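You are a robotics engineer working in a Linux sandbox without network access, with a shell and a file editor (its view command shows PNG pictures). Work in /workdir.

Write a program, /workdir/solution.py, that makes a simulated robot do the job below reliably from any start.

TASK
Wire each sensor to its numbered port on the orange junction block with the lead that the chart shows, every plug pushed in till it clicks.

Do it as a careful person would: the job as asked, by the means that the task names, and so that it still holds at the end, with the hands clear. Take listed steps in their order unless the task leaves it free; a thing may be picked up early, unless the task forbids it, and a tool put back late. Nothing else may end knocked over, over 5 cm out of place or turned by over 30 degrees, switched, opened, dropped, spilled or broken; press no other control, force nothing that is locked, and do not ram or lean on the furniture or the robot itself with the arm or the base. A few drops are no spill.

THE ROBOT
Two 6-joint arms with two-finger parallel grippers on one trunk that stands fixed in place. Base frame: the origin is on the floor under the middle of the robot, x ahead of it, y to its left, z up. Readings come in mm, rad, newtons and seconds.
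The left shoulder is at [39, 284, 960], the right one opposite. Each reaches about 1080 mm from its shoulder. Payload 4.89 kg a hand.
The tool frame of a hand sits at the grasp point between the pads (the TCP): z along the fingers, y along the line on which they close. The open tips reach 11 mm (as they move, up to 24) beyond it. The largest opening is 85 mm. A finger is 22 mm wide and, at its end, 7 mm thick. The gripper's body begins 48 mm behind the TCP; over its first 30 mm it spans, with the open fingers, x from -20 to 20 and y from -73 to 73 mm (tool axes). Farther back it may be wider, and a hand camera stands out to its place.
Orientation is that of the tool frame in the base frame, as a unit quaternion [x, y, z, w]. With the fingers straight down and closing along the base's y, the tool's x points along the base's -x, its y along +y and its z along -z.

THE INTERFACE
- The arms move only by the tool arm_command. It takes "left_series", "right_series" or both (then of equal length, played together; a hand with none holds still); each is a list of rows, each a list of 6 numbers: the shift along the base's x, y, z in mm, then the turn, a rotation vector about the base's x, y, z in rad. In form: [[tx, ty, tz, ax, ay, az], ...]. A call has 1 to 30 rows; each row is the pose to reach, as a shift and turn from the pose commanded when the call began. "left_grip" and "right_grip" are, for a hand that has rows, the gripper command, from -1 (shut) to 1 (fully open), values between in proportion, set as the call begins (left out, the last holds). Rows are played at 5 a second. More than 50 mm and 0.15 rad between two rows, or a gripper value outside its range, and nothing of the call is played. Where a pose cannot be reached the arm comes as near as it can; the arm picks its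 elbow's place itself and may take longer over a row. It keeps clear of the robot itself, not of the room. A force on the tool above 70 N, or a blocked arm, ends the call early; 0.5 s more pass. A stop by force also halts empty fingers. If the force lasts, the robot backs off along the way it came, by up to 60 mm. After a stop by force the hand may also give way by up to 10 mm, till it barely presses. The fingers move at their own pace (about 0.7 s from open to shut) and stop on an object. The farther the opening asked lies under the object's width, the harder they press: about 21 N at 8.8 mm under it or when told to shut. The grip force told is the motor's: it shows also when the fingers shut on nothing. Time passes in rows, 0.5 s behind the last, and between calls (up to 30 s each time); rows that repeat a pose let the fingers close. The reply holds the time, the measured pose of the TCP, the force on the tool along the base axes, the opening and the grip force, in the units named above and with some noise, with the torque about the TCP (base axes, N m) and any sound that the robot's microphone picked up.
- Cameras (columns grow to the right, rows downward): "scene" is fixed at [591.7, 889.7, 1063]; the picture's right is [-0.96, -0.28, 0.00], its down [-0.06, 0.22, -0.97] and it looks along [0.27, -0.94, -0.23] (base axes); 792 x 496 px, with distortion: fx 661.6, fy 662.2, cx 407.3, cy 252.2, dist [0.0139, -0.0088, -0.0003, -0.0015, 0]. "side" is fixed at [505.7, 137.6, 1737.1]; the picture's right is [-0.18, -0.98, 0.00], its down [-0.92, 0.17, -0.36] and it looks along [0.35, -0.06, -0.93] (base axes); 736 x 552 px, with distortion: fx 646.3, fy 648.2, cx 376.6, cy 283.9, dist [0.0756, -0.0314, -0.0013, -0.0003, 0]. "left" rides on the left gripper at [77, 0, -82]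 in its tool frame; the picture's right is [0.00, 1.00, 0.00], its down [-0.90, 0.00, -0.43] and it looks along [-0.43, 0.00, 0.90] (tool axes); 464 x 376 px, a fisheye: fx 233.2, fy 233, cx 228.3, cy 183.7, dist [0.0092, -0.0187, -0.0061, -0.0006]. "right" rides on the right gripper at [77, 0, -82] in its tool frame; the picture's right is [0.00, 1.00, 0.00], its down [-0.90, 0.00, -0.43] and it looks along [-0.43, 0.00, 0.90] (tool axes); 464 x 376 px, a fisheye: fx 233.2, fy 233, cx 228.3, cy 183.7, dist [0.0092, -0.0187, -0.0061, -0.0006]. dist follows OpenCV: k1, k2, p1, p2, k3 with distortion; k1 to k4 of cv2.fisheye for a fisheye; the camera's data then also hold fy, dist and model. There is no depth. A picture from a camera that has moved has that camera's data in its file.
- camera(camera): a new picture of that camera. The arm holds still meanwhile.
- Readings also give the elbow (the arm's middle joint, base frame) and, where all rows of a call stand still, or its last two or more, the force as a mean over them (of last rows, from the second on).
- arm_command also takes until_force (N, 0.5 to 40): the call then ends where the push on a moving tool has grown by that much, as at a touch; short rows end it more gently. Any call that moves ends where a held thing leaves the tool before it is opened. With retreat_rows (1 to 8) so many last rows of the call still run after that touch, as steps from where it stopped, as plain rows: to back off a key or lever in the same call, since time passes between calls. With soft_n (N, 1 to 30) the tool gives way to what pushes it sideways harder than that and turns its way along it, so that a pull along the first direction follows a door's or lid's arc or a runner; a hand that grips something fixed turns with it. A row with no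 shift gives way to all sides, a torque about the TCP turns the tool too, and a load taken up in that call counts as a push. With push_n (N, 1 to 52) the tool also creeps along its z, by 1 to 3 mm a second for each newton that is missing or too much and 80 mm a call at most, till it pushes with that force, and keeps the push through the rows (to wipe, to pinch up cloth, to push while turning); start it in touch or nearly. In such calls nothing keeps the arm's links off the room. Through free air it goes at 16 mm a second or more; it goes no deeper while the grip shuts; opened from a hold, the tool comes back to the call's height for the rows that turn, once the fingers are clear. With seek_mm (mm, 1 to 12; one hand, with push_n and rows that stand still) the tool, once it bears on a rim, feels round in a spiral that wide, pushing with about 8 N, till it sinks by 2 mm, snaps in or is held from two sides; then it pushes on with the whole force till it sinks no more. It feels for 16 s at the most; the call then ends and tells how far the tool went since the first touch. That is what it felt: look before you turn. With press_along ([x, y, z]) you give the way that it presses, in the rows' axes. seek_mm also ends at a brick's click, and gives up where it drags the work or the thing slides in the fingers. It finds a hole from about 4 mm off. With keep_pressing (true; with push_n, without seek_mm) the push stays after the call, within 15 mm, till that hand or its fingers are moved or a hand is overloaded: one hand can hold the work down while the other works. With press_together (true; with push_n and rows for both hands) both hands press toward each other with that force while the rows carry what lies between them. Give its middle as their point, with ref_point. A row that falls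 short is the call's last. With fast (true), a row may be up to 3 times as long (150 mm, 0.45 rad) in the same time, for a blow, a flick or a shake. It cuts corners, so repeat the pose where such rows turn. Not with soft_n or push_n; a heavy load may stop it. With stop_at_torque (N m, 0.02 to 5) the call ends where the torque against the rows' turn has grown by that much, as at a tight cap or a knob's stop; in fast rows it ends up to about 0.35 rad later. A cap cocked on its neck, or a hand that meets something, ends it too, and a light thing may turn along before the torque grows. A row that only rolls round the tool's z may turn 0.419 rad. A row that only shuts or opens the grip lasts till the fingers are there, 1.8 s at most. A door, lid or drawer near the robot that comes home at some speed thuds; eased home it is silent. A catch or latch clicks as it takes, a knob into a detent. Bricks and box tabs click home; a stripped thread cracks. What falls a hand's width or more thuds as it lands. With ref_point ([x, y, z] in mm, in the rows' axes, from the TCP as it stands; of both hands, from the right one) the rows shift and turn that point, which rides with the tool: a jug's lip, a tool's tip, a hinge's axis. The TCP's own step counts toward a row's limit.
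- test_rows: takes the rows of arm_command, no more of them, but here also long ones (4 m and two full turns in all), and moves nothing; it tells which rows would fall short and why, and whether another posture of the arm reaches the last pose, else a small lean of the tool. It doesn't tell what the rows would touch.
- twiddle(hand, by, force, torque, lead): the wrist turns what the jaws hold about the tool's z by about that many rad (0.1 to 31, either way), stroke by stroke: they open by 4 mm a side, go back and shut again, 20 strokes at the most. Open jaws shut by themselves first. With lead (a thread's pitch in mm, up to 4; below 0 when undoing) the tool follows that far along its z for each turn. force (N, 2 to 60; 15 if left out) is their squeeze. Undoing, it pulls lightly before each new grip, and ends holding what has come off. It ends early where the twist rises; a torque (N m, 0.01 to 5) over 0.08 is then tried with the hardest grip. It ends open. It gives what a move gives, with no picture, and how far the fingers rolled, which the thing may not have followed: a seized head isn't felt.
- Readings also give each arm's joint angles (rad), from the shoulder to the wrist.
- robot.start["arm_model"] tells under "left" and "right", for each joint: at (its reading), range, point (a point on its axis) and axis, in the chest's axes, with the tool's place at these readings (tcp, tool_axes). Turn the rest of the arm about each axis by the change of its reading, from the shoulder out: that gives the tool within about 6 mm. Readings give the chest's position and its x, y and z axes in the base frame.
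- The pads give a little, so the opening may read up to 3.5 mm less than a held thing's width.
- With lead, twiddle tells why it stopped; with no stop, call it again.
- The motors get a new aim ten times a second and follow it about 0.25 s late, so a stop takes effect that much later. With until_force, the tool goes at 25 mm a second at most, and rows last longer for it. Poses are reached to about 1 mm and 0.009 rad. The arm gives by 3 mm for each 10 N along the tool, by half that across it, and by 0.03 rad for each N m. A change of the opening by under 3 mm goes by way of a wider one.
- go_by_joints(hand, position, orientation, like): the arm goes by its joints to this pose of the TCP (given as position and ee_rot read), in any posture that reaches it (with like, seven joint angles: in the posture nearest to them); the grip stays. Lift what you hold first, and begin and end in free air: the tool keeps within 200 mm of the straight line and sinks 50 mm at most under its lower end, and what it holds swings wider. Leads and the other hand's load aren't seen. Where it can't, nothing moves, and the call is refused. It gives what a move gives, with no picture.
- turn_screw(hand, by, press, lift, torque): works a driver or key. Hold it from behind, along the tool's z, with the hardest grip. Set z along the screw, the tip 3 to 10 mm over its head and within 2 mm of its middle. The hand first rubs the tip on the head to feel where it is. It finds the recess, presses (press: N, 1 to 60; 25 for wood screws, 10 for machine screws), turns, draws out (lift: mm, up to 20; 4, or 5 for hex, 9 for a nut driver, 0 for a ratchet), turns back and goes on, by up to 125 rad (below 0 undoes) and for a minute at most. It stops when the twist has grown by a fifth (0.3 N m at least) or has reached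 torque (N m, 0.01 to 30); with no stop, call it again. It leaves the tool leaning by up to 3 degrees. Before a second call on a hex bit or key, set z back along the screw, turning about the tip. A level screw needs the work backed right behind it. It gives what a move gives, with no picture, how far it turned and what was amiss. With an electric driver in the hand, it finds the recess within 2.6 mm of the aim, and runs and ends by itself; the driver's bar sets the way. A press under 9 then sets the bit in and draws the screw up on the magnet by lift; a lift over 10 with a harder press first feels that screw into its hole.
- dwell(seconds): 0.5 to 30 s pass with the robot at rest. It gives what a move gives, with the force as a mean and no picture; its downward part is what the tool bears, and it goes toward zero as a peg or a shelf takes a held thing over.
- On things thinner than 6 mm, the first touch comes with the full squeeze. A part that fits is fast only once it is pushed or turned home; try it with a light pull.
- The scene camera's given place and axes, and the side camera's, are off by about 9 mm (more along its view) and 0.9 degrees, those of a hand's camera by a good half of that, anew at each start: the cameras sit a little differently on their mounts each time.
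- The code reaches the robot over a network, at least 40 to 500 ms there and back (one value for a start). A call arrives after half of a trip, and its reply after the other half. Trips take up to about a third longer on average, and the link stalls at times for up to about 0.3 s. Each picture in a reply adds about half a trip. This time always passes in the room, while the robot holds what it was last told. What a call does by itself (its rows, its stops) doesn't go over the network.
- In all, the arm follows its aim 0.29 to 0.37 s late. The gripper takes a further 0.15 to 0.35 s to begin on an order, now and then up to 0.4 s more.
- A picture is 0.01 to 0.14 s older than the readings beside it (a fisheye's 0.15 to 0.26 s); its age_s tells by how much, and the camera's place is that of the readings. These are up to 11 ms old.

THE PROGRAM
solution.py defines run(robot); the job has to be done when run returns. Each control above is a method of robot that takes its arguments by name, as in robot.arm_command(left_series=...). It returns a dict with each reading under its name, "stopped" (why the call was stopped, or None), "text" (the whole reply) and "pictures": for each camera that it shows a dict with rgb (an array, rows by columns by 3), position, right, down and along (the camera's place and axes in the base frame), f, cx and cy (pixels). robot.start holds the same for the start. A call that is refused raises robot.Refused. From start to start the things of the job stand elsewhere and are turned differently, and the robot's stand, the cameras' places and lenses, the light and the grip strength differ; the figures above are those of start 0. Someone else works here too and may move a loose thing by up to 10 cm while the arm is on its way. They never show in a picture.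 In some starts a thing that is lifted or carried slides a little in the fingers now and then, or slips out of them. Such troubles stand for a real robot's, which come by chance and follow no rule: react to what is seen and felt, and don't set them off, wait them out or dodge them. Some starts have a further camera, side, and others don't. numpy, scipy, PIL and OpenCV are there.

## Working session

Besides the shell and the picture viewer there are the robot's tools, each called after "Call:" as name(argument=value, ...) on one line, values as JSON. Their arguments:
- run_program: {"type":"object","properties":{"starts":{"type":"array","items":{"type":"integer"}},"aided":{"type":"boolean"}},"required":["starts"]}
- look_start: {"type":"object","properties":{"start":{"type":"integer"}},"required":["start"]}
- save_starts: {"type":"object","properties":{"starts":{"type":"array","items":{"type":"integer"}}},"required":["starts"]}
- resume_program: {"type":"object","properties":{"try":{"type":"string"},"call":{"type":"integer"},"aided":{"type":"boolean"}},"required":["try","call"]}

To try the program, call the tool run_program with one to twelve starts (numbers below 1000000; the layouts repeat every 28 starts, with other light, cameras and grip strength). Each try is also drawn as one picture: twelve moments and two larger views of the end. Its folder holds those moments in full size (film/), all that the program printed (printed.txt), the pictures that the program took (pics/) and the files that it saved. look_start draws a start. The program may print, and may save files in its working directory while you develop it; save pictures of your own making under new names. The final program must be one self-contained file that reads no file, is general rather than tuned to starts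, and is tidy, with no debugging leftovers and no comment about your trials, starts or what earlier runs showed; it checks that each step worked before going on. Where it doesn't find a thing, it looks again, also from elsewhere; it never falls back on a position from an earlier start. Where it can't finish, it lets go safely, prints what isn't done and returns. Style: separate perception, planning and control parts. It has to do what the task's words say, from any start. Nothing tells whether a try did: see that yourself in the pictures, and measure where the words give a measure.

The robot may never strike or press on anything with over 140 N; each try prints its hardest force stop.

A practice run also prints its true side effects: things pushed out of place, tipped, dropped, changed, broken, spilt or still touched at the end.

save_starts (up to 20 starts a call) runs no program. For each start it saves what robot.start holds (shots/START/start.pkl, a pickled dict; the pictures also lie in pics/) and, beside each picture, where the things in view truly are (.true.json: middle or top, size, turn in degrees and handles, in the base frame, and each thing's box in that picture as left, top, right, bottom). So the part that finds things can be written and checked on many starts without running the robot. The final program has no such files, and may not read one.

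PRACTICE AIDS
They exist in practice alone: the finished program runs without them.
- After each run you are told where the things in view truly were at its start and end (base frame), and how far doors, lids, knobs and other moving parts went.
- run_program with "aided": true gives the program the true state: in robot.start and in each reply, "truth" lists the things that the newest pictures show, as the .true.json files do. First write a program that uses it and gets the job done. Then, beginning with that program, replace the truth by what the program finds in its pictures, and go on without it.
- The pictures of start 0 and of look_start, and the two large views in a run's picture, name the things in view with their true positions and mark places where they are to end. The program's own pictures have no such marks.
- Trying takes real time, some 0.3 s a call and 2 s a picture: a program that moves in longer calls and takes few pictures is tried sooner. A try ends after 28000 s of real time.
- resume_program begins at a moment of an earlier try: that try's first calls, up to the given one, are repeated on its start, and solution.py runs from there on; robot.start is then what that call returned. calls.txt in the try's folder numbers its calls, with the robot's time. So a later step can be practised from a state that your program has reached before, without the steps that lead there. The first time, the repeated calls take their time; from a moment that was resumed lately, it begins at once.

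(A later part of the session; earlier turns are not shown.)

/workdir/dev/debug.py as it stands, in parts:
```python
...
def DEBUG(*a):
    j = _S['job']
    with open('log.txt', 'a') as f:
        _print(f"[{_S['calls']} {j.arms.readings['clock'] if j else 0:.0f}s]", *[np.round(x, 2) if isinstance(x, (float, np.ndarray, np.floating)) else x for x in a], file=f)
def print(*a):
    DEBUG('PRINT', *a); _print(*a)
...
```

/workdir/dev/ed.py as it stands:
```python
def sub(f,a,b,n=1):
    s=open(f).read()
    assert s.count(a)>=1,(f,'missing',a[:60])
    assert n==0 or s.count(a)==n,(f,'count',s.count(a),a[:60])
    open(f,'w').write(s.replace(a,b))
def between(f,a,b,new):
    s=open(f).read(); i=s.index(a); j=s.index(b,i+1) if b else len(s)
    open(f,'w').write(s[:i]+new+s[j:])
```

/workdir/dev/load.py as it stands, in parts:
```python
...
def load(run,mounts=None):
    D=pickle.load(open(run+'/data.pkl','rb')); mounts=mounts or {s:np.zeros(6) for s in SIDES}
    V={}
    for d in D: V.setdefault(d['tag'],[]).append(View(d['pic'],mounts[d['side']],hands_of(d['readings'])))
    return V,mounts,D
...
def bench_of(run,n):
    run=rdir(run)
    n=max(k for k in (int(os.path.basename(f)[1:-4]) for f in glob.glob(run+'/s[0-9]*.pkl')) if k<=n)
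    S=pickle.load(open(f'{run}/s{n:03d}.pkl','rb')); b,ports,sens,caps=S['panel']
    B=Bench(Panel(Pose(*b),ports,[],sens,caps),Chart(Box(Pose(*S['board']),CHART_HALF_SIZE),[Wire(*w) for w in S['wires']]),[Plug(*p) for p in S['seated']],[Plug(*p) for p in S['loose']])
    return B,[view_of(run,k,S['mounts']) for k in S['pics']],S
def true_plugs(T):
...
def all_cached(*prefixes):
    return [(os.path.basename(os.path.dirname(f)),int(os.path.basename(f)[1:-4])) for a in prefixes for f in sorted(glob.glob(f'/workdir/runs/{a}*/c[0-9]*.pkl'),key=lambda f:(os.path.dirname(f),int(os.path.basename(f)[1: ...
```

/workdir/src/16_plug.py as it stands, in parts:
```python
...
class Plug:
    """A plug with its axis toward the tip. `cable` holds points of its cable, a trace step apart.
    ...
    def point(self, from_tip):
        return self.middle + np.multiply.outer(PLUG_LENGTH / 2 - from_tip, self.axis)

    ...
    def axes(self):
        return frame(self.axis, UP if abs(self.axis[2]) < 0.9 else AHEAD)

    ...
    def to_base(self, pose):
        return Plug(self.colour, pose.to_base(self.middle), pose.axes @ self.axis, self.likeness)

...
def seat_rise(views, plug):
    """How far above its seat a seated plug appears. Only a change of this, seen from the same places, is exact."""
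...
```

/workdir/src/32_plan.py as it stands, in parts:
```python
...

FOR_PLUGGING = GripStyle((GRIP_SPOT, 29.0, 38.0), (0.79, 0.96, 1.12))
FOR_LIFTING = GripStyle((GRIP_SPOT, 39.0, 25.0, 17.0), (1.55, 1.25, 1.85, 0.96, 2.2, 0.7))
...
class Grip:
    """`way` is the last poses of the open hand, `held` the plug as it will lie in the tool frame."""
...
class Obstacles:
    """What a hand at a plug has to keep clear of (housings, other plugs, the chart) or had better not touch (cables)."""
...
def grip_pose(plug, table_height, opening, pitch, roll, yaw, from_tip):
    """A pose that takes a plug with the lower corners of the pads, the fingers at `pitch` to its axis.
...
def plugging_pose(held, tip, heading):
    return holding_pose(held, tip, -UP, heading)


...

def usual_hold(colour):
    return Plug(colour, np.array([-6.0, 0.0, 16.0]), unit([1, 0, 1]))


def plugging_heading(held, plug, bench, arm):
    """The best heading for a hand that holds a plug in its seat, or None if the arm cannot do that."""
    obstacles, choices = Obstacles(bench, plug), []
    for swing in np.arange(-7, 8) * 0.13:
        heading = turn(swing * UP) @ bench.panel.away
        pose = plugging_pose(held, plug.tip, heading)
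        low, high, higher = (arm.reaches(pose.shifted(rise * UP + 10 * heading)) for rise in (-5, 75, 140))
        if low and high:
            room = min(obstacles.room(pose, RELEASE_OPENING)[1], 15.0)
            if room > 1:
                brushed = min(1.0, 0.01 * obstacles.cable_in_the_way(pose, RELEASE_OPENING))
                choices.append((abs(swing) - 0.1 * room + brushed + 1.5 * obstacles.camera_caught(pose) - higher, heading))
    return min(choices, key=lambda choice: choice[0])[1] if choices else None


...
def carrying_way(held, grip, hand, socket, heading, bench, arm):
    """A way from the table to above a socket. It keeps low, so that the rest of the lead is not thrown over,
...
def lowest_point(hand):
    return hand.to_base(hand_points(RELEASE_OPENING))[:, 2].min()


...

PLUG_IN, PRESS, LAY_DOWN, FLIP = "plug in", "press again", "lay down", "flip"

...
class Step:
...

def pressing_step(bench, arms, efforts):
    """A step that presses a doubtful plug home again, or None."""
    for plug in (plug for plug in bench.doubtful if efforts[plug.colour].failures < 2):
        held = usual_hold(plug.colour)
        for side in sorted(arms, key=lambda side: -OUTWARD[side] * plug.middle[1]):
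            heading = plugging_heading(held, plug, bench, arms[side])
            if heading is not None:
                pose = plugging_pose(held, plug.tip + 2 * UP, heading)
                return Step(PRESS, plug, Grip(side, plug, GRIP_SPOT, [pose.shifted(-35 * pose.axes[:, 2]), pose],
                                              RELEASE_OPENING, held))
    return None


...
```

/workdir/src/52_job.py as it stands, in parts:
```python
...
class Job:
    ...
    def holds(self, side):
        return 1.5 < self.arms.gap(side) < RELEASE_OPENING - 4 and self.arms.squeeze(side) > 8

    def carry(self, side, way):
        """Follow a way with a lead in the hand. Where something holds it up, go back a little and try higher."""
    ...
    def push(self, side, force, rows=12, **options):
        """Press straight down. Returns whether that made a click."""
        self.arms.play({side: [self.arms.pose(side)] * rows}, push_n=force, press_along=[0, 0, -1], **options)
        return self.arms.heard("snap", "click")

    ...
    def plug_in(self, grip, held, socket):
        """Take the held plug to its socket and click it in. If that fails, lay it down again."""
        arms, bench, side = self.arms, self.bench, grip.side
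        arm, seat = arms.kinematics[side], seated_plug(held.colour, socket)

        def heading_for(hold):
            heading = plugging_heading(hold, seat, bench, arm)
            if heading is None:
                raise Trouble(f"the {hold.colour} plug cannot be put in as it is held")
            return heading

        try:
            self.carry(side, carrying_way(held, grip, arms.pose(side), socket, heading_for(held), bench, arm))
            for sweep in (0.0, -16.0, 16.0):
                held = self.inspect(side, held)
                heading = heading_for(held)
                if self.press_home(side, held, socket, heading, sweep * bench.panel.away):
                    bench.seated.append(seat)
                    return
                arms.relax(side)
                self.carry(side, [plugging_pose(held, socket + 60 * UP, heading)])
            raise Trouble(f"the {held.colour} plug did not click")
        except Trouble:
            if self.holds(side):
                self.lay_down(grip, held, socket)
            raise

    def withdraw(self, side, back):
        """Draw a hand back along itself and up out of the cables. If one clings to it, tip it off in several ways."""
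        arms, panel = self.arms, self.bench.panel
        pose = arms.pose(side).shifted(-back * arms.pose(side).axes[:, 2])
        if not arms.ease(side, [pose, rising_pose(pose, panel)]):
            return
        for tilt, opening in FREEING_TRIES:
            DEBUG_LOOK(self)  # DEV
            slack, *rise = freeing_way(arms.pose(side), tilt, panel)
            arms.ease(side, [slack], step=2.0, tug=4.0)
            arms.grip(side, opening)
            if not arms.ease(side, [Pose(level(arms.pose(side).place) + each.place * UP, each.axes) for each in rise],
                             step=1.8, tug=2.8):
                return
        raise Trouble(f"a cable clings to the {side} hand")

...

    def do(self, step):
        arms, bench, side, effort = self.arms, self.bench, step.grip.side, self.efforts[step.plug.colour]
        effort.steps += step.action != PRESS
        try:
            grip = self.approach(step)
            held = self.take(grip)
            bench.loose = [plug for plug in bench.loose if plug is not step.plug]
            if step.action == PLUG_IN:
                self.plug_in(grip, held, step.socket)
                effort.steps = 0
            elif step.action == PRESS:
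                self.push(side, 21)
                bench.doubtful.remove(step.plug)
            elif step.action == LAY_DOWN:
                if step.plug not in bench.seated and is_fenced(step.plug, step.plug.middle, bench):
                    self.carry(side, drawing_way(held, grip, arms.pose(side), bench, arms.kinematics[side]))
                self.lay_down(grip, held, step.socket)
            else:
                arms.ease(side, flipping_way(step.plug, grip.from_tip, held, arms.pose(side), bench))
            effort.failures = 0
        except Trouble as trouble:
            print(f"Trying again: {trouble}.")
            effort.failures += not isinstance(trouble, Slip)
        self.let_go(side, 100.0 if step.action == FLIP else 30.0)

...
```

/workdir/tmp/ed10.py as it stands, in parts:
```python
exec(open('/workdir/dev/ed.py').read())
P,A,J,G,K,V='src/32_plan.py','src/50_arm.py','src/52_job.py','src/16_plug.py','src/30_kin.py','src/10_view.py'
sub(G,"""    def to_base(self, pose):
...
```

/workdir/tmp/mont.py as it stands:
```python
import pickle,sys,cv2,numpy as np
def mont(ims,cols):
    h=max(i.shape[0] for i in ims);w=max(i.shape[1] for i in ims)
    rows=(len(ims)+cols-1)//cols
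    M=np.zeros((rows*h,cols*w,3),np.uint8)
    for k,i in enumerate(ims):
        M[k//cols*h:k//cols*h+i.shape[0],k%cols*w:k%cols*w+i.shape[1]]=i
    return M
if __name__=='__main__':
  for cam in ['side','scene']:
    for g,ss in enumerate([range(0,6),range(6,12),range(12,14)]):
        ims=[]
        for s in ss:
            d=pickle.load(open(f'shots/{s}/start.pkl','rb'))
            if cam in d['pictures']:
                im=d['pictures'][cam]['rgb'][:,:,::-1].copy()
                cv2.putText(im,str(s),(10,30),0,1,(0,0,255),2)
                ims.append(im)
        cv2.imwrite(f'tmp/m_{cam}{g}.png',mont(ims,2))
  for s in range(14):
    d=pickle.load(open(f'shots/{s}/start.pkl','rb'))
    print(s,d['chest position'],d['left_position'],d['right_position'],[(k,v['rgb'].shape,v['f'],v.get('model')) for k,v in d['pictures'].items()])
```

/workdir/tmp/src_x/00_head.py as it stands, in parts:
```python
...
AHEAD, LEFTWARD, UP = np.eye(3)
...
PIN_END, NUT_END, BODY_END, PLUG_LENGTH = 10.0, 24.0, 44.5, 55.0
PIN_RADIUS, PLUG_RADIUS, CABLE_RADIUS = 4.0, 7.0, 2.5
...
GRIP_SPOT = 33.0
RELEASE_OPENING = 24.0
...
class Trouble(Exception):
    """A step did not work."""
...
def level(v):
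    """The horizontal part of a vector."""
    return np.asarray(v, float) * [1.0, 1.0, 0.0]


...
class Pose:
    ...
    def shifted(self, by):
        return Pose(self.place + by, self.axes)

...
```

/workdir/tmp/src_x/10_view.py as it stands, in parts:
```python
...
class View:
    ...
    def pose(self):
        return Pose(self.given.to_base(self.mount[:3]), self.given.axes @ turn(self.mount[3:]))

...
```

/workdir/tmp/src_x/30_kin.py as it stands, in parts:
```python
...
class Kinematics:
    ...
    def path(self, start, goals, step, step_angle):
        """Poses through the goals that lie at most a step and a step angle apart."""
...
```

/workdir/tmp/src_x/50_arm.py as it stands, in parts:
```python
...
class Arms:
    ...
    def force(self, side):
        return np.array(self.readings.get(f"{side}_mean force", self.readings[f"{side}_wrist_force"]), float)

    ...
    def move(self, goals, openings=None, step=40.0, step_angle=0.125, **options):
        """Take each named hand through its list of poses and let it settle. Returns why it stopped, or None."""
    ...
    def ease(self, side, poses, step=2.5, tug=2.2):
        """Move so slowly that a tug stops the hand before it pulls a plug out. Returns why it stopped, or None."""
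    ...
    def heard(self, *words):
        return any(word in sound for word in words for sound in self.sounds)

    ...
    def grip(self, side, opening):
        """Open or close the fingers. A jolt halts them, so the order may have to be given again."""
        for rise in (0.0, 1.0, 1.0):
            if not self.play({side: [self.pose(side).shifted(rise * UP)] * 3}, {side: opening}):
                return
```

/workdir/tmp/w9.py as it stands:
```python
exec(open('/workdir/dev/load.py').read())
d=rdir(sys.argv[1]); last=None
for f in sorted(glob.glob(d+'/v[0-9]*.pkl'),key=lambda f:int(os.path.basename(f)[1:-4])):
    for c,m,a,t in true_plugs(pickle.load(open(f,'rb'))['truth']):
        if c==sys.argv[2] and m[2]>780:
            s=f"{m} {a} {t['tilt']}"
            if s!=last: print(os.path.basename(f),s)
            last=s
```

```bash
cd /workdir; cat > tmp/w10.py <<'E'
exec(open('/workdir/dev/load.py').read())
from multiprocessing import Pool
def one(a):
    B,V,S=bench_of(*a); T=[t for v in V for t in true_plugs(v.d['truth'])]; out=[]
    for p in B.seated:
        c=min((t[1] for t in T if t[0]==p.colour),key=lambda c:np.linalg.norm(c-p.middle),default=np.zeros(3))
        out.append((a,p.colour,seat_rise(V[:8],p),c[2]-797,p.middle[2]-797))
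    return out
A=all_cached('017','018')[::3]+[('019_start41',n) for n in (19,60,102)]+[('018_start36',668),('017_start10',509)]
with Pool(2) as P: R=sum(P.map(one,A,1),[])
x=np.array([r[2]-r[3] for r in R]); print(len(R),np.percentile(x,[0,1,5,25,50,75,95,99,100]))
for r in R:
    if r[2]>1.9 or r[3]>1: print(*r)
E
time python3 tmp/w10.py
```

```text
508 [-1.   -0.25  0.    0.75  1.75  3.    5.5   6.5   8.5 ]
('017_start0', 176) blue 2.0 0.0 0.834755807097963
('017_start0', 339) black 2.0 0.0 0.7882005908460314
('017_start0', 339) black 4.0 0.0 1.2294387802471647
('017_start0', 507) black 4.25 0.0 1.2294387802471647
('017_start0', 507) yellow 2.25 0.0 1.1692512918616558
('017_start0', 507) green 2.25 0.0 0.7686067771027183
('017_start1', 186) blue 2.0 1.0 0.47174351186060903
('017_start1', 186) blue 2.25 0.0 0.615557586740124
('017_start1', 354) blue 2.5 1.0 0.47174351186060903
('017_start1', 354) black 5.25 0.0 0.7293817839999974
('017_start1', 520) blue 2.25 1.0 0.47174351186060903
('017_start1', 520) black 4.75 0.0 0.7293817839999974
('017_start1', 520) green 2.5 0.0 0.6047943694098876
('017_start1', 657) blue 2.25 1.0 0.47174351186060903
('017_start1', 657) blue 2.0 0.0 0.615557586740124
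('017_start1', 657) black 4.5 0.0 0.7293817839999974
('017_start1', 657) green 2.0 0.0 0.6047943694098876
('017_start10', 143) blue 2.25 0.0 0.8398122076505388
('017_start10', 143) blue 3.0 0.0 0.7800403189266945
('017_start10', 288) blue 3.25 0.0 0.7800403189266945
('017_start10', 288) black 3.75 0.0 0.8617362944448814
('017_start10', 288) black 6.5 0.0 1.0859120555725212
('017_start10', 454) blue 4.5 0.0 0.7800403189266945
('017_start10', 454) black 3.5 0.0 0.8617362944448814
('017_start10', 454) black 6.5 0.0 1.0859120555725212
('017_start10', 454) yellow 2.0 0.0 1.0287476359635548
('017_start10', 618) blue 4.25 0.0 0.7800403189266945
('017_start10', 618) black 4.25 0.0 0.8617362944448814
('017_start10', 618) black 3.25 0.0 1.0859120555725212
('017_start10', 618) yellow 2.25 0.0 1.0287476359635548
('017_start10', 618) green 2.25 -1.0 0.7051353661892108
('017_start10', 618) purple 2.0 0.0 1.106123344837897
('017_start12', 143) yellow 2.5 -1.0 1.095752450570103
('017_start12', 292) yellow 2.0 0.0 1.095752450570103
('017_start12', 292) blue 3.75 0.0 0.8710449303047199
('017_start12', 442) yellow 2.25 0.0 1.095752450570103
('017_start12', 442) blue 3.0 0.0 0.8710449303047199
('017_start12', 442) black 3.75 0.0 0.9306802277909583
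('017_start12', 442) black 5.0 -1.0 1.1124672289074624
('017_start12', 614) yellow 2.25 0.0 1.095752450570103
('017_start12', 614) blue 2.75 0.0 0.8710449303047199
('017_start12', 614) black 3.0 0.0 0.9306802277909583
('017_start12', 614) black 6.25 0.0 1.1124672289074624
('017_start12', 614) green 2.25 0.0 0.902646907202211
('017_start2', 209) blue 2.75 0.0 0.8885410472684043
('017_start2', 356) blue 2.75 0.0 0.8885410472684043
('017_start2', 356) black 3.0 0.0 0.8488646240673461
('017_start2', 356) black 6.25 0.0 0.8908876936789056
('017_start2', 525) blue 2.75 0.0 0.8885410472684043
('017_start2', 525) black 3.75 0.0 0.8488646240673461
('017_start2', 525) black 6.25 0.0 0.8908876936789056
('017_start2', 671) blue 2.5 0.0 0.8885410472684043
('017_start2', 671) black 3.75 0.0 0.8488646240673461
('017_start2', 671) black 5.75 0.0 0.8908876936789056
('017_start2', 671) yellow 2.0 0.0 0.8050330416496081
('017_start2', 671) green 2.0 0.0 0.9445481187068481
('017_start3', 243) blue 2.5 0.0 0.6422431997749527
('017_start3', 243) black 3.5 0.0 0.6000306445138222
('017_start3', 398) blue 2.5 0.0 0.6422431997749527
('017_start3', 398) black 4.0 0.0 0.6000306445138222
('017_start3', 398) black 6.25 0.0 0.8367313345441971
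('017_start3', 523) blue 2.75 0.0 0.6422431997749527
('017_start3', 523) black 4.25 0.0 0.6000306445138222
('017_start3', 523) black 6.25 0.0 0.8367313345441971
('017_start3', 523) yellow 2.25 0.0 0.9083579250268485
('017_start3', 679) blue 2.25 0.0 0.6422431997749527
('017_start3', 679) black 3.25 0.0 0.6000306445138222
('017_start3', 679) black 6.0 0.0 0.8367313345441971
('017_start3', 679) green 2.0 0.0 0.7264090896632069
('017_start3', 679) purple 2.25 0.0 0.7906947711314842
('017_start5', 135) blue 2.25 0.0 0.5241306862932333
('017_start5', 135) blue 3.25 0.0 0.7008247349767771
('017_start5', 288) blue 2.0 0.0 0.7008247349767771
('017_start5', 288) black 3.0 0.0 0.6399897354249333
('017_start5', 288) black 3.75 0.0 1.0726040946688045
('017_start5', 457) blue 2.25 0.0 0.7008247349767771
('017_start5', 457) black 2.5 0.0 0.6399897354249333
('017_start5', 457) black 4.5 0.0 1.0726040946688045
('017_start5', 457) yellow 2.0 0.0 0.9530939537353333
('017_start5', 624) blue 2.0 0.0 0.5241306862932333
('017_start5', 624) blue 2.25 0.0 0.7008247349767771
('017_start5', 624) black 3.75 0.0 1.0726040946688045
('017_start5', 624) yellow 2.25 0.0 0.9530939537353333
('017_start5', 624) green 2.0 0.0 0.6986613401821842
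('017_start5', 624) purple 2.0 0.0 0.8385620580053228
('017_start6', 141) blue 2.5 0.0 0.7102648636010827
('017_start6', 286) blue 2.5 0.0 0.7102648636010827
('017_start6', 286) black 3.25 0.0 0.6761824583081761
('017_start6', 286) black 8.0 0.0 0.6911803588802741
('017_start6', 452) blue 2.5 0.0 0.7102648636010827
('017_start6', 452) black 3.25 0.0 0.6761824583081761
('017_start6', 452) black 5.5 0.0 0.6911803588802741
('017_start6', 452) yellow 2.25 -1.0 0.5676289561172325
('017_start6', 595) blue 2.75 0.0 0.7102648636010827
('017_start6', 595) black 4.0 0.0 0.6761824583081761
('017_start6', 595) black 6.0 0.0 0.6911803588802741
('017_start6', 595) yellow 2.0 -1.0 0.5676289561172325
('017_start6', 595) green 2.5 0.0 0.7133467670537357
('017_start8', 564) blue 2.0 0.0 0.5482609991332765
('017_start8', 564) black 2.5 0.0 0.4972123509919584
('017_start8', 564) black 3.75 0.0 1.104263921102529
('017_start8', 564) green 2.75 0.0 0.6560448757716131
('017_start8', 704) black 4.25 0.0 1.104263921102529
('017_start8', 704) green 2.5 0.0 0.6560448757716131
('017_start8', 799) blue 2.0 0.0 0.5482609991332765
('017_start8', 799) black 4.75 0.0 1.104263921102529
('017_start8', 799) green 3.0 0.0 0.6560448757716131
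('017_start8', 946) black 2.0 0.0 0.4972123509919584
('017_start8', 946) black 4.75 0.0 1.104263921102529
('017_start8', 946) green 2.75 0.0 0.6560448757716131
('017_start9', 135) blue 4.0 0.0 0.5296519999496923
('017_start9', 286) blue 2.75 0.0 0.5296519999496923
('017_start9', 286) black 5.0 0.0 0.914272303055327
('017_start9', 449) blue 2.75 0.0 0.5296519999496923
('017_start9', 449) black 5.0 0.0 0.914272303055327
('017_start9', 610) blue 2.25 0.0 0.5296519999496923
('017_start9', 610) black 3.75 0.0 0.914272303055327
('017_start9', 610) green 2.5 0.0 0.4934754953292213
('017_start9', 610) purple 2.0 0.0 0.9718527399675168
('018_start28', 135) blue 2.75 0.0 0.6935561282732579
('018_start28', 287) black 2.25 0.0 0.7035255959038977
('018_start28', 287) black 5.0 0.0 1.098168317200816
('018_start28', 451) blue 2.5 0.0 0.6935561282732579
('018_start28', 451) black 5.25 0.0 1.098168317200816
('018_start28', 596) blue 2.5 0.0 0.6935561282732579
('018_start28', 596) black 6.0 0.0 1.098168317200816
('018_start28', 596) yellow 2.0 0.0 1.1323543136473972
('018_start28', 596) green 2.5 0.0 0.6814932479785512
('018_start29', 245) blue 2.5 0.0 0.6981954315685925
('018_start29', 245) black 3.5 0.0 0.6079320292792545
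('018_start29', 413) black 3.75 0.0 0.6079320292792545
('018_start29', 413) black 5.0 0.0 1.4179582371882589
('018_start29', 574) blue 2.0 0.0 0.6981954315685925
('018_start29', 574) black 3.5 0.0 0.6079320292792545
('018_start29', 574) black 5.5 0.0 1.4179582371882589
('018_start29', 574) green 2.0 0.0 0.8703963553008407
('018_start30', 209) blue 2.5 0.0 0.5357301100705172
('018_start30', 374) blue 2.0 0.0 0.5357301100705172
('018_start30', 374) black 4.75 0.0 0.9442101471178148
('018_start30', 541) blue 2.75 0.0 0.5357301100705172
('018_start30', 541) black 2.25 0.0 0.40433184157950564
('018_start30', 541) black 4.75 0.0 0.9442101471178148
('018_start30', 541) yellow 2.0 0.0 0.9697280288927459
('018_start31', 196) blue 3.0 0.0 0.8706962472876967
('018_start31', 196) blue 4.0 0.0 0.6126034207445628
('018_start31', 196) black 4.75 0.0 0.7105630373040412
('018_start31', 351) blue 2.5 0.0 0.8706962472876967
('018_start31', 351) blue 3.5 0.0 0.6126034207445628
('018_start31', 351) black 4.5 0.0 0.7105630373040412
('018_start31', 351) black 6.25 0.0 0.7126263738904299
('018_start31', 351) yellow 2.0 -1.0 0.6714025920258564
('018_start31', 482) blue 2.5 0.0 0.8706962472876967
('018_start31', 482) blue 4.0 0.0 0.6126034207445628
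('018_start31', 482) black 4.5 0.0 0.7105630373040412
('018_start31', 482) black 6.25 0.0 0.7126263738904299
('018_start31', 482) yellow 2.0 -1.0 0.6714025920258564
('018_start31', 623) blue 2.5 0.0 0.8706962472876967
('018_start31', 623) blue 3.75 0.0 0.6126034207445628
('018_start31', 623) black 5.25 0.0 0.7105630373040412
('018_start31', 623) black 6.5 0.0 0.7126263738904299
('018_start31', 623) green 2.75 -1.0 0.48778228942910573
('018_start32', 86) blue 2.25 0.0 0.8470888689547564
('018_start32', 236) blue 2.0 0.0 0.8524919174219576
('018_start32', 236) black 4.5 0.0 0.8689742964622837
('018_start32', 393) blue 2.5 0.0 0.8524919174219576
('018_start32', 393) black 5.0 0.0 0.8689742964622837
('018_start32', 393) black 5.75 -1.0 1.4580962906534296
('018_start32', 562) blue 2.25 0.0 0.8524919174219576
('018_start32', 562) black 4.75 0.0 0.8689742964622837
('018_start32', 562) black 5.5 0.0 1.4580962906534296
('018_start33', 83) blue 2.5 0.0 0.5158570467525578
('018_start33', 234) blue 2.25 0.0 0.5158570467525578
('018_start33', 234) blue 2.5 0.0 0.7265226371218887
('018_start33', 234) black 2.75 0.0 0.6550980769698072
('018_start33', 394) blue 2.25 0.0 0.5158570467525578
('018_start33', 394) blue 3.5 0.0 0.7265226371218887
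('018_start33', 394) black 2.25 0.0 0.6550980769698072
('018_start33', 394) black 5.75 0.0 1.1928032956280958
('018_start33', 562) blue 2.5 0.0 0.5158570467525578
('018_start33', 562) blue 2.5 0.0 0.7265226371218887
('018_start33', 562) black 2.75 0.0 0.6550980769698072
('018_start33', 562) black 5.0 0.0 1.1928032956280958
('018_start33', 562) yellow 2.25 0.0 1.203176163700391
('018_start33', 562) green 2.75 0.0 0.648300249376689
('018_start35', 233) blue 2.0 0.0 1.2252192991825268
('018_start35', 233) blue 3.0 0.0 0.7954089308188941
('018_start35', 233) black 4.0 0.0 1.043439674068395
('018_start35', 342) blue 3.0 0.0 0.7954089308188941
('018_start35', 342) black 2.75 0.0 1.043439674068395
('018_start35', 342) black 7.0 0.0 0.6858643999113383
('018_start35', 482) blue 2.25 0.0 0.7954089308188941
('018_start35', 482) black 3.25 0.0 1.043439674068395
('018_start35', 482) black 8.5 0.0 0.6858643999113383
('018_start35', 649) blue 2.0 0.0 1.2252192991825268
('018_start35', 649) blue 3.0 0.0 0.7954089308188941
('018_start35', 649) black 3.0 0.0 1.043439674068395
('018_start35', 649) black 8.0 0.0 0.6858643999113383
('018_start35', 649) green 2.25 0.0 0.5708876721516845
('018_start36', 259) blue 2.5 0.0 0.5529129059513025
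('018_start36', 407) blue 3.0 0.0 0.5529129059513025
('018_start36', 552) blue 2.25 0.0 0.5529129059513025
('018_start36', 552) yellow 3.0 0.0 0.5772217488473643
('018_start36', 552) black 2.25 0.0 0.6267228513380587
('018_start36', 721) blue 2.5 0.0 0.5529129059513025
('018_start36', 721) yellow 2.75 0.0 0.5772217488473643
('018_start36', 721) black 4.5 0.0 0.6267228513380587
('018_start36', 721) green 2.75 0.0 0.5720150300937803
('018_start38', 90) blue 2.75 -1.0 0.28528450917258397
('018_start38', 237) blue 2.5 0.0 0.28528450917258397
('018_start38', 237) blue 3.0 0.0 0.11970207020260659
('018_start38', 237) black 4.25 0.0 0.10117776352365127
('018_start38', 395) blue 2.5 0.0 0.28528450917258397
('018_start38', 395) blue 3.75 0.0 0.11970207020260659
('018_start38', 395) black 4.0 0.0 0.10117776352365127
('018_start38', 395) black 5.0 0.0 0.6936069433912735
('018_start38', 395) yellow 2.5 0.0 0.5973286177824093
('018_start38', 564) blue 3.5 0.0 0.11970207020260659
('018_start38', 564) black 3.75 0.0 0.10117776352365127
('018_start38', 564) black 4.75 0.0 0.6936069433912735
('018_start38', 564) yellow 2.25 0.0 0.5973286177824093
('018_start38', 564) green 2.75 0.0 -0.053157826759047566
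('018_start39', 236) blue 2.0 0.0 0.8147215529461391
('018_start39', 236) black 3.25 0.0 0.7135383055699549
('018_start39', 393) blue 2.25 0.0 0.8147215529461391
('018_start39', 393) black 2.75 0.0 0.7135383055699549
('018_start39', 393) black 5.5 0.0 0.7138766657767519
('018_start39', 393) yellow 2.0 0.0 0.7389163118964461
('018_start39', 562) blue 2.0 0.0 0.8147215529461391
('018_start39', 562) black 3.0 0.0 0.7135383055699549
('018_start39', 562) black 5.5 0.0 0.7138766657767519
('018_start39', 562) yellow 2.75 0.0 0.7389163118964461
('018_start41', 230) blue 3.0 0.0 0.6630043941684107
('018_start41', 230) black 4.25 0.0 0.7122398723645347
('018_start41', 384) blue 3.0 0.0 0.6630043941684107
('018_start41', 384) black 3.75 0.0 0.7122398723645347
('018_start41', 384) black 5.25 0.0 0.7310074985601887
('018_start41', 551) blue 2.75 0.0 0.6630043941684107
('018_start41', 551) black 3.75 0.0 0.7122398723645347
('018_start41', 551) black 4.5 0.0 0.7310074985601887
('018_start41', 551) green 2.25 0.0 0.6133252107943008
('018_start8', 378) blue 2.0 0.0 0.6674593502808648
('018_start8', 545) black 4.75 -1.0 1.1884177244492093
('018_start8', 709) blue 2.0 0.0 0.6674593502808648
('018_start8', 709) black 4.75 0.0 1.1884177244492093
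('019_start41', 19) blue 8.25 6.0 0.6716562822141441
('019_start41', 60) blue 10.0 5.0 0.6716562822141441
('019_start41', 102) blue 7.5 4.0 0.6716562822141441
('018_start36', 668) blue 2.0 0.0 0.5529129059513025
('018_start36', 668) yellow 2.0 0.0 0.5772217488473643
('018_start36', 668) black 4.25 0.0 0.6267228513380587
('018_start36', 668) green 2.25 0.0 0.5720150300937803
('017_start10', 509) blue 2.75 0.0 0.7800403189266945
('017_start10', 509) black 3.5 0.0 0.8617362944448814
('017_start10', 509) black 4.5 0.0 1.0859120555725212
('017_start10', 509) green 2.0 -1.0 0.7051353661892108
real	0m38.125s
user	1m13.850s
sys	0m1.544s
```

```bash
cd /workdir; cat > tmp/e.py <<'E'
exec(open('/workdir/dev/ed.py').read())
f='src/52_job.py'
sub(f,'''            self.carry(side, carrying_way(held, grip, arms.pose(side), socket, heading_for(held), bench, arm))
''','''            if np.linalg.norm(level(held.to_base(arms.pose(side)).tip - socket)) > PLUG_RADIUS:
                self.carry(side, carrying_way(held, grip, arms.pose(side), socket, heading_for(held), bench, arm))
''')
sub(f,'''    def withdraw(self, side, back):''','''    def try_seat(self, grip, held, socket):
        """Try a seated plug with a light pull. If it holds, press it back; if it comes out, plug it in anew."""
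        arms, side = self.arms, grip.side
        arms.sounds.clear()
        resists = arms.move({side: [arms.pose(side).shifted(PIN_END * UP)]}, step=0.55, until_force=4.5)
        DEBUG("pull", resists, arms.pose(side).place - grip.way[-1].place, arms.force(side))  # DEV
        if resists and not arms.heard("pop"):
            self.push(side, 14)
            DEBUG("pressed", arms.pose(side).place - grip.way[-1].place, arms.force(side))  # DEV
        else:
            self.bench.seated.remove(grip.plug)
            self.carry(side, [arms.pose(side).shifted(40 * UP)])
            self.plug_in(grip, held, socket)
        self.bench.doubtful.remove(grip.plug)

    # ---- Letting go ----

    def withdraw(self, side, back):''')
sub(f,'''            elif step.action == PRESS:
                self.push(side, 21)
                bench.doubtful.remove(step.plug)
''','''            elif step.action == TRY_SEAT:
                self.try_seat(grip, held, step.socket)
''')
sub(f,'step.action != PRESS','step.action != TRY_SEAT')
sub(f,'''    def do(self, step):
''','''    # ---- The whole job ----

    def do(self, step):
''')
f='src/32_plan.py'
sub(f,'PLUG_IN, PRESS, LAY_DOWN, FLIP = "plug in", "press again",','PLUG_IN, TRY_SEAT, LAY_DOWN, FLIP = "plug in", "try the seat",')
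sub(f,'pressing_step','trying_step',0)
sub(f,'"""A step that presses a doubtful plug home again, or None."""','"""A step that tries the seat of a doubtful plug, or None."""')
sub(f,'''                return Step(PRESS, plug, Grip(side, plug, GRIP_SPOT, [pose.shifted(-35 * pose.axes[:, 2]), pose],
                                              RELEASE_OPENING, held))
''','''                grip = Grip(side, plug, GRIP_SPOT, [pose.shifted(-35 * pose.axes[:, 2]), pose], RELEASE_OPENING, held)
                return Step(TRY_SEAT, plug, grip, plug.point(PIN_END))
''')
E
python3 tmp/e.py; grep -n "PRESS" -r src dev/*.py; python3 dev/mk.py 018_start41 30 'job.let_go("right"); steps(1); arms.tugged = True; steps(1); job.survey()'
```

```text
(no output)
```

Call:
resume_program(try="018_start41", call=62, aided=true)

```text
start 41: the program ran to its end; ended at 447 s after 104 calls; force stops 0; side effects: none; picture: runs/020_start41/film.png
truly, at the start (base frame, mm): yellow lead middle [951.0, 165.0, 743.0]; yellow plug middle [925.0, 22.0, 747.0], turned 177.0 degrees; yellow plug middle [970.0, 21.0, 747.0], turned 177.0 degrees; green lead middle [927.0, -398.0, 743.0]; green plug middle [849.0, -276.0, 747.0], turned -163.0 degrees; green plug middle [891.0, -258.0, 747.0], turned -159.0 degrees; black lead middle [859.0, 311.0, 743.0]; black plug middle [818.0, 172.0, 747.0], turned 171.0 degrees; black plug middle [862.0, 166.0, 747.0], turned 171.0 degrees; blue lead middle [856.0, -156.0, 743.0]; blue plug middle [830.0, -38.0, 747.0], turned -152.0 degrees; blue plug middle [870.0, -16.0, 747.0], turned -152.0 degrees; purple lead middle [949.0, -233.0, 743.0]; purple plug middle [908.0, -94.0, 747.0], turned -174.0 degrees; purple plug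 middle [953.0, -88.0, 747.0], turned -174.0 degrees
truly, at the end (base frame, mm): yellow lead middle [951.0, 165.0, 743.0]; yellow plug middle [925.0, 22.0, 747.0], turned 177.0 degrees; yellow plug middle [970.0, 21.0, 747.0], turned 177.0 degrees; green lead middle [927.0, -398.0, 743.0]; green plug middle [849.0, -276.0, 747.0], turned -159.0 degrees; green plug middle [891.0, -258.0, 747.0], turned -159.0 degrees; black lead middle [859.0, 311.0, 743.0]; black plug middle [818.0, 172.0, 747.0], turned 171.0 degrees; black plug middle [862.0, 166.0, 747.0], turned 171.0 degrees; blue lead middle [826.0, -222.0, 848.0]; blue plug middle [750.0, -261.0, 802.0], turned 2.0 degrees; blue plug middle [750.0, -120.0, 797.0], turned -2.0 degrees; purple lead middle [949.0, -233.0, 743.0]; purple plug middle [908.0, -94.0, 747.0], turned -174.0 degrees; purple plug middle [953.0, -88.0, 747.0], turned -174.0 degrees; wiring chart middle [1120.0, -70.0, 873.0], turned -84.0 degrees
```

```bash
cd /workdir; cut -c1-170 runs/020*/log.txt; python3 tmp/w9.py 020 blue
```

```text
[19 195s] survey 8 pur(74,158,0;99)0.70 pur(69,203,0;98)0.67 blu(-4,121,0;117)0.73 bla(-193,68,0;-97)0.77 bla(-187,113,0;-97)0.74 gre(256,100,0;113)0.72 gre(238,140,0;114
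[19 195s] STEP right blu(240,0,51;-180)0.00 TRY THE SEAT 240 cost 0.0 at 33 open 24 pitch 45 yaw 0 roll 0
[24 219s] grip cost 0.0 at 33 open 24 pitch 45 yaw 0 roll 0
[25 221s] landed [ 0.43  2.31 -0.99] [-0.1  0.1 -0.1]
[26 224s] landed [-1.02 -1.42 -1.04] [-0.5  0.7 -0.1]
[27 226s] gap 14.5 42.8 [0.19 1.22 0.77]
[28 228s] pull stopped in row 5 (right hand): the force on the tool changed by as much as was asked; the commanded pose now lies on the row's line, as far along as the to
[29 231s] pressed [-0.52 -0.42 -2.04] [-0.32  3.87 12.22]
[50 282s] survey 8 pur(74,158,0;99)0.70 pur(69,203,0;98)0.68 blu(-4,121,0;117)0.75 bla(-193,68,0;-97)0.77 bla(-187,113,0;-98)0.75 gre(256,100,0;114)0.70 gre(238,141,0;114
[50 282s] STEP right blu(-4,121,0;117)0.75 PLUG IN 100 cost 0.5 at 33 open 28 pitch 45 yaw 6 roll -0
[54 304s] close 0.95 blu(-4,121,0;117)0.78 err [-0.9 -1.1  0. ] tilt 90/90 ang 1
[56 307s] close 0.97 blu(-4,121,0;117)0.83 err [-0.8 -1.   0. ] tilt 90/90 ang 1
[57 309s] grip cost 0.5 at 33 open 28 pitch 45 yaw 6 roll 0
[59 313s] landed [-0.11 -0.6  -0.67] [-0.4 -0.1  0.3]
[60 315s] gap 14.6 43.0 [-0.1   0.01  0.5 ]
[72 359s] held 0.69 dtip [-0.82 -0.4  -0.12] dang 0.4 prior err [0.2 0.6 0.3] tilt 0/0 ang 0 seen err [-0.5  0.4  0.2] tilt 1/0 ang 1 F [ 0.8  0.2 -0.5]
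[79 381s] low [-0.35  1.63  2.49] [ 0.   0.2 -0.7]
[81 384s] touch [ 0.54 -0.04 -4.43] [ 0.2  0.1 -1.6]
[82 384s] heard snap
[82 388s] push 10.91 [-2.28 -1.15 10.68] ['snap']
[102 437s] survey 8 pur(74,158,0;98)0.70 pur(69,203,0;98)0.69 bla(-193,68,0;-98)0.77 bla(-187,113,0;-97)0.74 gre(256,100,0;114)0.69 gre(238,140,0;114)0.66 yel(-42,175,0;-
v009.pkl [ 750. -260.  803.] [ 0.04  0.   -1.  ] 0
v040.pkl [ 750. -261.  802.] [ 0.    0.04 -1.  ] 1
v071.pkl [ 750. -261.  802.] [ 0.  0. -1.] 1
v071.pkl [ 750. -121.  867.] [ 0.  0. -1.] 0
v072.pkl [ 750. -261.  802.] [ 0.  0. -1.] 1
v072.pkl [ 750. -121.  867.] [ 0.  0. -1.] 0
v092.pkl [ 750. -261.  802.] [ 0.  0. -1.] 1
v092.pkl [ 750. -120.  797.] [ 0.  0. -1.] 0
v093.pkl [ 750. -261.  802.] [ 0.  0. -1.] 1
v093.pkl [ 750. -120.  797.] [ 0.  0. -1.] 0
v095.pkl [ 750. -261.  802.] [ 0.  0. -1.] 1
v095.pkl [ 750. -120.  797.] [ 0.  0. -1.] 0
v096.pkl [ 750. -261.  802.] [ 0.  0. -1.] 1
v096.pkl [ 750. -120.  797.] [ 0.  0. -1.] 0
v098.pkl [ 750. -261.  802.] [ 0.  0. -1.] 1
v098.pkl [ 750. -120.  797.] [ 0.  0. -1.] 0
v099.pkl [ 750. -261.  802.] [ 0.  0. -1.] 1
v099.pkl [ 750. -120.  797.] [ 0.  0. -1.] 0
v101.pkl [ 750. -261.  802.] [ 0.  0. -1.] 1
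v101.pkl [ 750. -120.  797.] [ 0.  0. -1.] 0
v102.pkl [ 750. -261.  802.] [ 0.  0. -1.] 1
v102.pkl [ 750. -120.  797.] [ 0.  0. -1.] 0
v103.pkl [ 750. -261.  802.] [ 0.  0. -1.] 1
v103.pkl [ 750. -120.  797.] [ 0.  0. -1.] 0
v104.pkl [ 750. -261.  802.] [ 0.  0. -1.] 1
v104.pkl [ 750. -120.  797.] [ 0.  0. -1.] 0
```

```bash
cd /workdir; cat > tmp/w11.py <<'E'
import glob,pickle,os,re,numpy as np
for d in sorted(glob.glob('/workdir/runs/01[0-8]_start*')):
    H={}
    for f in sorted(glob.glob(d+'/v[0-9]*.pkl'),key=lambda f:int(os.path.basename(f)[1:-4])):
        for t in pickle.load(open(f,'rb'))['truth'] or []:
            c=t['centre']
            if 'plug' in t['name'] and 793<c[2]<808 and t['tilt']<15:
                h=H.setdefault((t['name'][:3],round(c[1]/5)*5),[])
                if not h or h[-1][1]!=c[2]: h.append((int(os.path.basename(f)[1:-4]),c[2]))
    for k,h in H.items():
        if max(z for _,z in h)>798.5:
            L=open(d+'/log.txt').read() if os.path.exists(d+'/log.txt') else ''
            print(os.path.basename(d),k,h[:12],'pops',re.findall(r'\[(\d+) \d+s\] heard[^\n]*pop',L),'press',re.findall(r'\[(\d+) \d+s\] STEP \w+ (\w+\(-?\d+)[^\n]*PRESS',L))
E
python3 tmp/w11.py; for r in 016 017 018; do echo $r $(grep -c "PRESS" runs/${r}*/log.txt | cut -d: -f2) / $(grep -c "TUG" runs/${r}*/log.txt | cut -d: -f2); done
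```

```text
012_start0 ('pur', 100) [(276, 797.0), (374, 800.0)] pops [] press []
012_start8 ('pur', -50) [(292, 797.0), (374, 799.0)] pops [] press []
012_start8 ('pur', -55) [(337, 798.0), (346, 799.0)] pops [] press []
016_start8 ('bla', 30) [(541, 799.0)] pops [] press []
016 0 1 0 0 3 0 0 0 0 / 6 22 1 1 0 1 2 1 5
017 0 0 0 0 1 0 0 0 0 0 / 0 2 0 0 1 0 0 0 1 0
018 0 0 0 0 0 0 0 0 0 0 0 0 / 0 1 0 0 0 0 0 0 0 0 0 0
```

```bash
cd /workdir; cat > tmp/e.py <<'E'
exec(open('/workdir/dev/ed.py').read())
f='src/52_job.py'
between(f,'    def try_seat(','    # ---- Letting go','''    def reseat(self, grip, held, socket):
        """Draw a doubtful plug out and plug it in anew, since only the click tells that it is home."""
        arms, bench, side = self.arms, self.bench, grip.side
        stopped = arms.move({side: [arms.pose(side).shifted(1.6 * PIN_END * UP)]}, step=1.2, until_force=22)
        DEBUG("pull", stopped, arms.pose(side).place - grip.way[-1].place, arms.force(side))  # DEV
        if stopped or not self.holds(side):
            raise Trouble(f"the {held.colour} plug does not come out")
        bench.seated.remove(grip.plug)
        bench.doubtful.remove(grip.plug)
        arms.ease(side, [arms.pose(side).shifted(35 * UP)])
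        self.plug_in(grip, held, socket)

''')
sub(f,'try_seat','reseat',0); sub(f,'TRY_SEAT','RESEAT',0)
f='src/32_plan.py'
sub(f,'TRY_SEAT','RESEAT',0); sub(f,'"try the seat"','"reseat"'); sub(f,'trying_step','reseating_step',0)
sub(f,'A step that tries the seat of a doubtful plug, or None.','A step that plugs a doubtful plug in anew, or None.')
E
python3 tmp/e.py; python3 dev/mk.py 018_start41 30 'job.let_go("right"); steps(2); B.doubtful.append(B.seated[-1]); steps(1); job.survey()'
```

```text
(no output)
```

Call:
resume_program(try="018_start41", call=62, aided=true)

```text
start 41: the program ran to its end; ended at 843 s after 235 calls; force stops 0; side effects: none; picture: runs/021_start41/film.png
truly, at the start (base frame, mm): yellow lead middle [951.0, 165.0, 743.0]; yellow plug middle [925.0, 22.0, 747.0], turned 177.0 degrees; yellow plug middle [970.0, 21.0, 747.0], turned 177.0 degrees; green lead middle [927.0, -398.0, 743.0]; green plug middle [849.0, -276.0, 747.0], turned -163.0 degrees; green plug middle [891.0, -258.0, 747.0], turned -159.0 degrees; black lead middle [859.0, 311.0, 743.0]; black plug middle [818.0, 172.0, 747.0], turned 171.0 degrees; black plug middle [862.0, 166.0, 747.0], turned 171.0 degrees; blue lead middle [856.0, -156.0, 743.0]; blue plug middle [830.0, -38.0, 747.0], turned -152.0 degrees; blue plug middle [870.0, -16.0, 747.0], turned -152.0 degrees; purple lead middle [949.0, -233.0, 743.0]; purple plug middle [908.0, -94.0, 747.0], turned -174.0 degrees; purple plug middle [953.0, -88.0, 747.0], turned -174.0 degrees
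truly, at the end (base frame, mm): yellow lead middle [951.0, 165.0, 743.0]; yellow plug middle [925.0, 22.0, 747.0], turned 177.0 degrees; yellow plug middle [970.0, 21.0, 747.0], turned 177.0 degrees; green lead middle [927.0, -399.0, 743.0]; green plug middle [849.0, -276.0, 747.0], turned -158.0 degrees; green plug middle [891.0, -258.0, 747.0], turned -158.0 degrees; black lead middle [859.0, 311.0, 743.0]; black plug middle [818.0, 172.0, 747.0], turned 171.0 degrees; black plug middle [862.0, 166.0, 747.0], turned 171.0 degrees; blue lead middle [810.0, -293.0, 772.0]; blue plug middle [750.0, -260.0, 797.0], turned -47.0 degrees; blue plug middle [851.0, -129.0, 747.0], turned -165.0 degrees; purple lead middle [949.0, -233.0, 743.0]; purple plug middle [908.0, -94.0, 747.0], turned -174.0 degrees; purple plug middle [953.0, -88.0, 747.0], turned -174.0 degrees; wiring chart middle [1120.0, -70.0, 873.0], turned -84.0 degrees
Trying again: the blue plug did not click.
```

```bash
cd /workdir; grep -v survey runs/021*/log.txt | cut -c1-170
```

```text
[19 195s] STEP right blu(240,0,51;-180)0.00 RESEAT 240 cost 0.0 at 33 open 24 pitch 45 yaw 0 roll 0
[24 221s] grip cost 0.0 at 33 open 24 pitch 45 yaw 0 roll 0
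[25 223s] landed [ 0.33  1.21 -0.09] [-0.1  0.1 -0.1]
[26 226s] landed [ 0.08 -0.72 -1.84] [-0.5  0.6 -0.1]
[27 228s] gap 14.8 42.9 [-0.03  1.45  0.25]
[28 232s] pull None [-0.32 -1.02 15.86] [ 0.1  0.5 -0.2]
[35 252s] held 0.75 dtip [ 0.55 -0.35  4.13] dang 1.4 prior err [-1.5 -0.1 -3.3] tilt 0/1 ang 0 seen err [-0.5 -0.8  0.8] tilt 1/1 ang 1 F [-0.4 -0.8 -0.3]
[42 277s] low [-0.94  0.36  2.43] [-0.6  0.2 -0.1]
[44 280s] touch [ 0.66 -0.41 -3.57] [-0.1 -0.4 -3. ]
[45 283s] push 3.82 [-2.49 -0.62 13.01] []
[46 286s] push 21 3.81 [-3.24 -1.03 19.8 ] []
[47 288s] push 29 3.8 [-3.87 -1.35 27.89] []
[49 291s] TUG stopped in row 3 (ri [-1.1  0.3  3.8] [ 732.5 -259.8  806.5]
[59 318s] held 0.73 dtip [0.71 0.39 0.59] dang 0.8 prior err [-1.  -0.3  1.1] tilt 0/0 ang 3 seen err [-0.7 -0.1  1.6] tilt 1/0 ang 3 F [-1.1  0.6  0.5]
[66 343s] low [-14.93  -0.16   3.44] [0.1 0.3 0.7]
[68 346s] touch [1.24 0.07 0.47] [-0.3  0.2  1. ]
[69 349s] push 3.34 [ 2.34 -0.98 12.2 ] []
[70 352s] push 21 3.36 [ 1.9  -1.52 20.11] []
[71 354s] push 29 3.45 [ 0.82 -2.1  27.74] []
[73 357s] TUG stopped in row 2 (ri [ 4.5 -1.  -0.3] [ 732.9 -259.6  804.9]
[76 361s] TUG stopped in row 2 (ri [-1.1  0.8  2.8] [ 732.9 -259.5  806.7]
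[87 394s] held 0.71 dtip [-0.29 -0.1   0.03] dang 2.4 prior err [ 0.5 -0.8  1.3] tilt 0/1 ang 0 seen err [1.  0.  1.3] tilt 2/1 ang 2 F [ 0.4 -0.1 -0.4]
[94 419s] low [16.   -0.5   3.27] [ 0.3 -0.2  0. ]
[96 422s] touch [0.77 0.16 0.21] [ 1.4  0.2 -0.2]
[97 426s] push 3.16 [-0.38 -0.24 12.25] []
[98 428s] push 21 3.17 [-1.23 -0.33 20.13] []
[99 431s] push 29 3.24 [-2.16 -0.64 27.86] []
[101 433s] TUG stopped in row 2 (ri [1.9 1.1 2.1] [ 732.  -260.5  805.6]
[106 447s] lay blu(60,100,0;110)0.71 err [-18.8 -26.9   0. ] tilt 90/90 ang 8
[113 475s] PRINT Trying again: the blue plug did not click.
[135 535s] STEP right blu(58,101,0;126)0.75 PLUG IN 240 cost 1.2 at 33 open 20 pitch 45 yaw 0 roll 5
[139 558s] close 0.95 blu(58,101,0;126)0.80 err [-0.8 -0.8 -1. ] tilt 90/88
[141 562s] close 0.95 blu(58,101,0;125)0.84 err [-0.8 -0.8 -1. ] tilt 90/88
[142 564s] grip cost 1.2 at 33 open 20 pitch 45 yaw 0 roll 5
[143 566s] landed [-0.34  0.3  -0.45] [-0.8  0.5  1.2]
[144 568s] gap 14.7 42.7 [0.04 0.17 0.45]
[156 613s] held 0.71 dtip [-0.4  -0.17  0.21] dang 1.3 prior err [ 0.7 -0.2  0.5] tilt 0/1 seen err [-0.3 -0.4  0.7] tilt 1/1 F [-0.7 -0.2  0. ]
[163 638s] low [ 0.34 -0.15  2.79] [ 0.9 -0.3  0.2]
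[165 641s] touch [ 0.54  0.17 -1.76] [ 0.6 -0.2 -0.6]
[166 641s] heard snap
[166 644s] push 10.88 [ 2.25 -1.69  9.5 ] ['snap']
[186 694s] STEP right blu(240,0,51;-180)0.00 RESEAT 240 cost 0.0 at 33 open 24 pitch 45 yaw 0 roll 0
[191 719s] grip cost 0.0 at 33 open 24 pitch 45 yaw 0 roll 0
[192 721s] landed [0.43 0.21 0.61] [-0.5  0.   0.1]
[193 724s] landed [-0.82  0.48 -0.84] [-0.2  0.1  0. ]
[194 726s] gap 14.8 42.6 [ 0.04 -0.87  0.22]
[195 726s] heard pop
[195 730s] pull None [-0.72  0.58 15.36] [ 0.   0.4 -0.6]
[202 750s] held 0.70 dtip [ 0.88 -0.19 -2.62] dang 0.8 prior err [-0.8  0.2  3.2] tilt 0/1 seen err [-0.3  0.   0.6] tilt 1/1 F [-0.5  0.3 -1.1]
[209 774s] low [-0.27  0.41  2.12] [ 0.  -0.7  0.1]
[211 778s] touch [ 1.06  0.15 -3.07] [ 0.6 -0.4  0. ]
[212 778s] heard snap
[212 781s] push 10.87 [-1.34 -0.62 10.47] ['snap']
```

```bash
cd /workdir; cat > tmp/e.py <<'E'
exec(open('/workdir/dev/ed.py').read())
f='src/32_plan.py'
between(f,'def usual_hold(','    obstacles, choices = Obstacles(bench, plug), []','''def usual_hold(colour):
    """A plug as it lies in the fingers after the best grip for plugging."""
    lying = Plug(colour, PLUG_RADIUS * UP, AHEAD)
    return grip_pose(lying, 0.0, RELEASE_OPENING, FOR_PLUGGING.pitches[0], 0.0, 0.0, GRIP_SPOT)[2]


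def plugging_heading(held, plug, bench, arm):
    """The best heading for a hand that holds a plug in its seat, or None if arm or fingertips cannot get there."""
    if lowest_point(plugging_pose(held, plug.tip, bench.panel.away)) < plug.point(PIN_END)[2]:
        return None
''')
sub(f,'plug.tip + 2 * UP, heading','plug.tip + 4 * UP, heading')
sub(f,'(GRIP_SPOT, 29.0, 38.0)','(GRIP_SPOT, 30.5, 38.0)')
E
python3 tmp/e.py; cat > tmp/w12.py <<'E'
exec(open('/workdir/dev/load.py').read())
h=usual_hold('blue'); print(h.middle,h.axis)
for p in FOR_PLUGGING.pitches:
  for s in FOR_PLUGGING.spots:
    h=grip_pose(Plug('b',7*UP,AHEAD),0,24,p,0,0,s)[2]; print(p,s,lowest_point(plugging_pose(h,-10*UP,AHEAD)))
import re
z=[float(m[1].split()[2]) for f in glob.glob('runs/01[678]*/log.txt') for m in re.finditer(r'dtip \[([^\]]*)\]',open(f).read())]
print(len(z),np.percentile(z,[0,1,10,50,90,99,100]))
E
python3 tmp/w12.py; python3 dev/mk.py 018_start41 30 'job.let_go("right"); steps(2); B.doubtful.append(B.seated[-1]); steps(2); job.survey()'
```

```text
[-2.62  0.   22.94] [0.71 0.   0.7 ]
0.79 33.0 7.606174114128276
0.79 30.5 5.106174114133811
0.79 38.0 12.606174114117199
0.96 33.0 -1.2612131561434197
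0.96 30.5 -3.7612131561371953
0.96 38.0 3.7387868438441245
1.12 33.0 -20.508813299976104
1.12 30.5 -23.008813299969326
1.12 38.0 -15.508813299989654
315 [-3.94 -2.59 -0.93  0.01  1.07  1.94  3.07]
```

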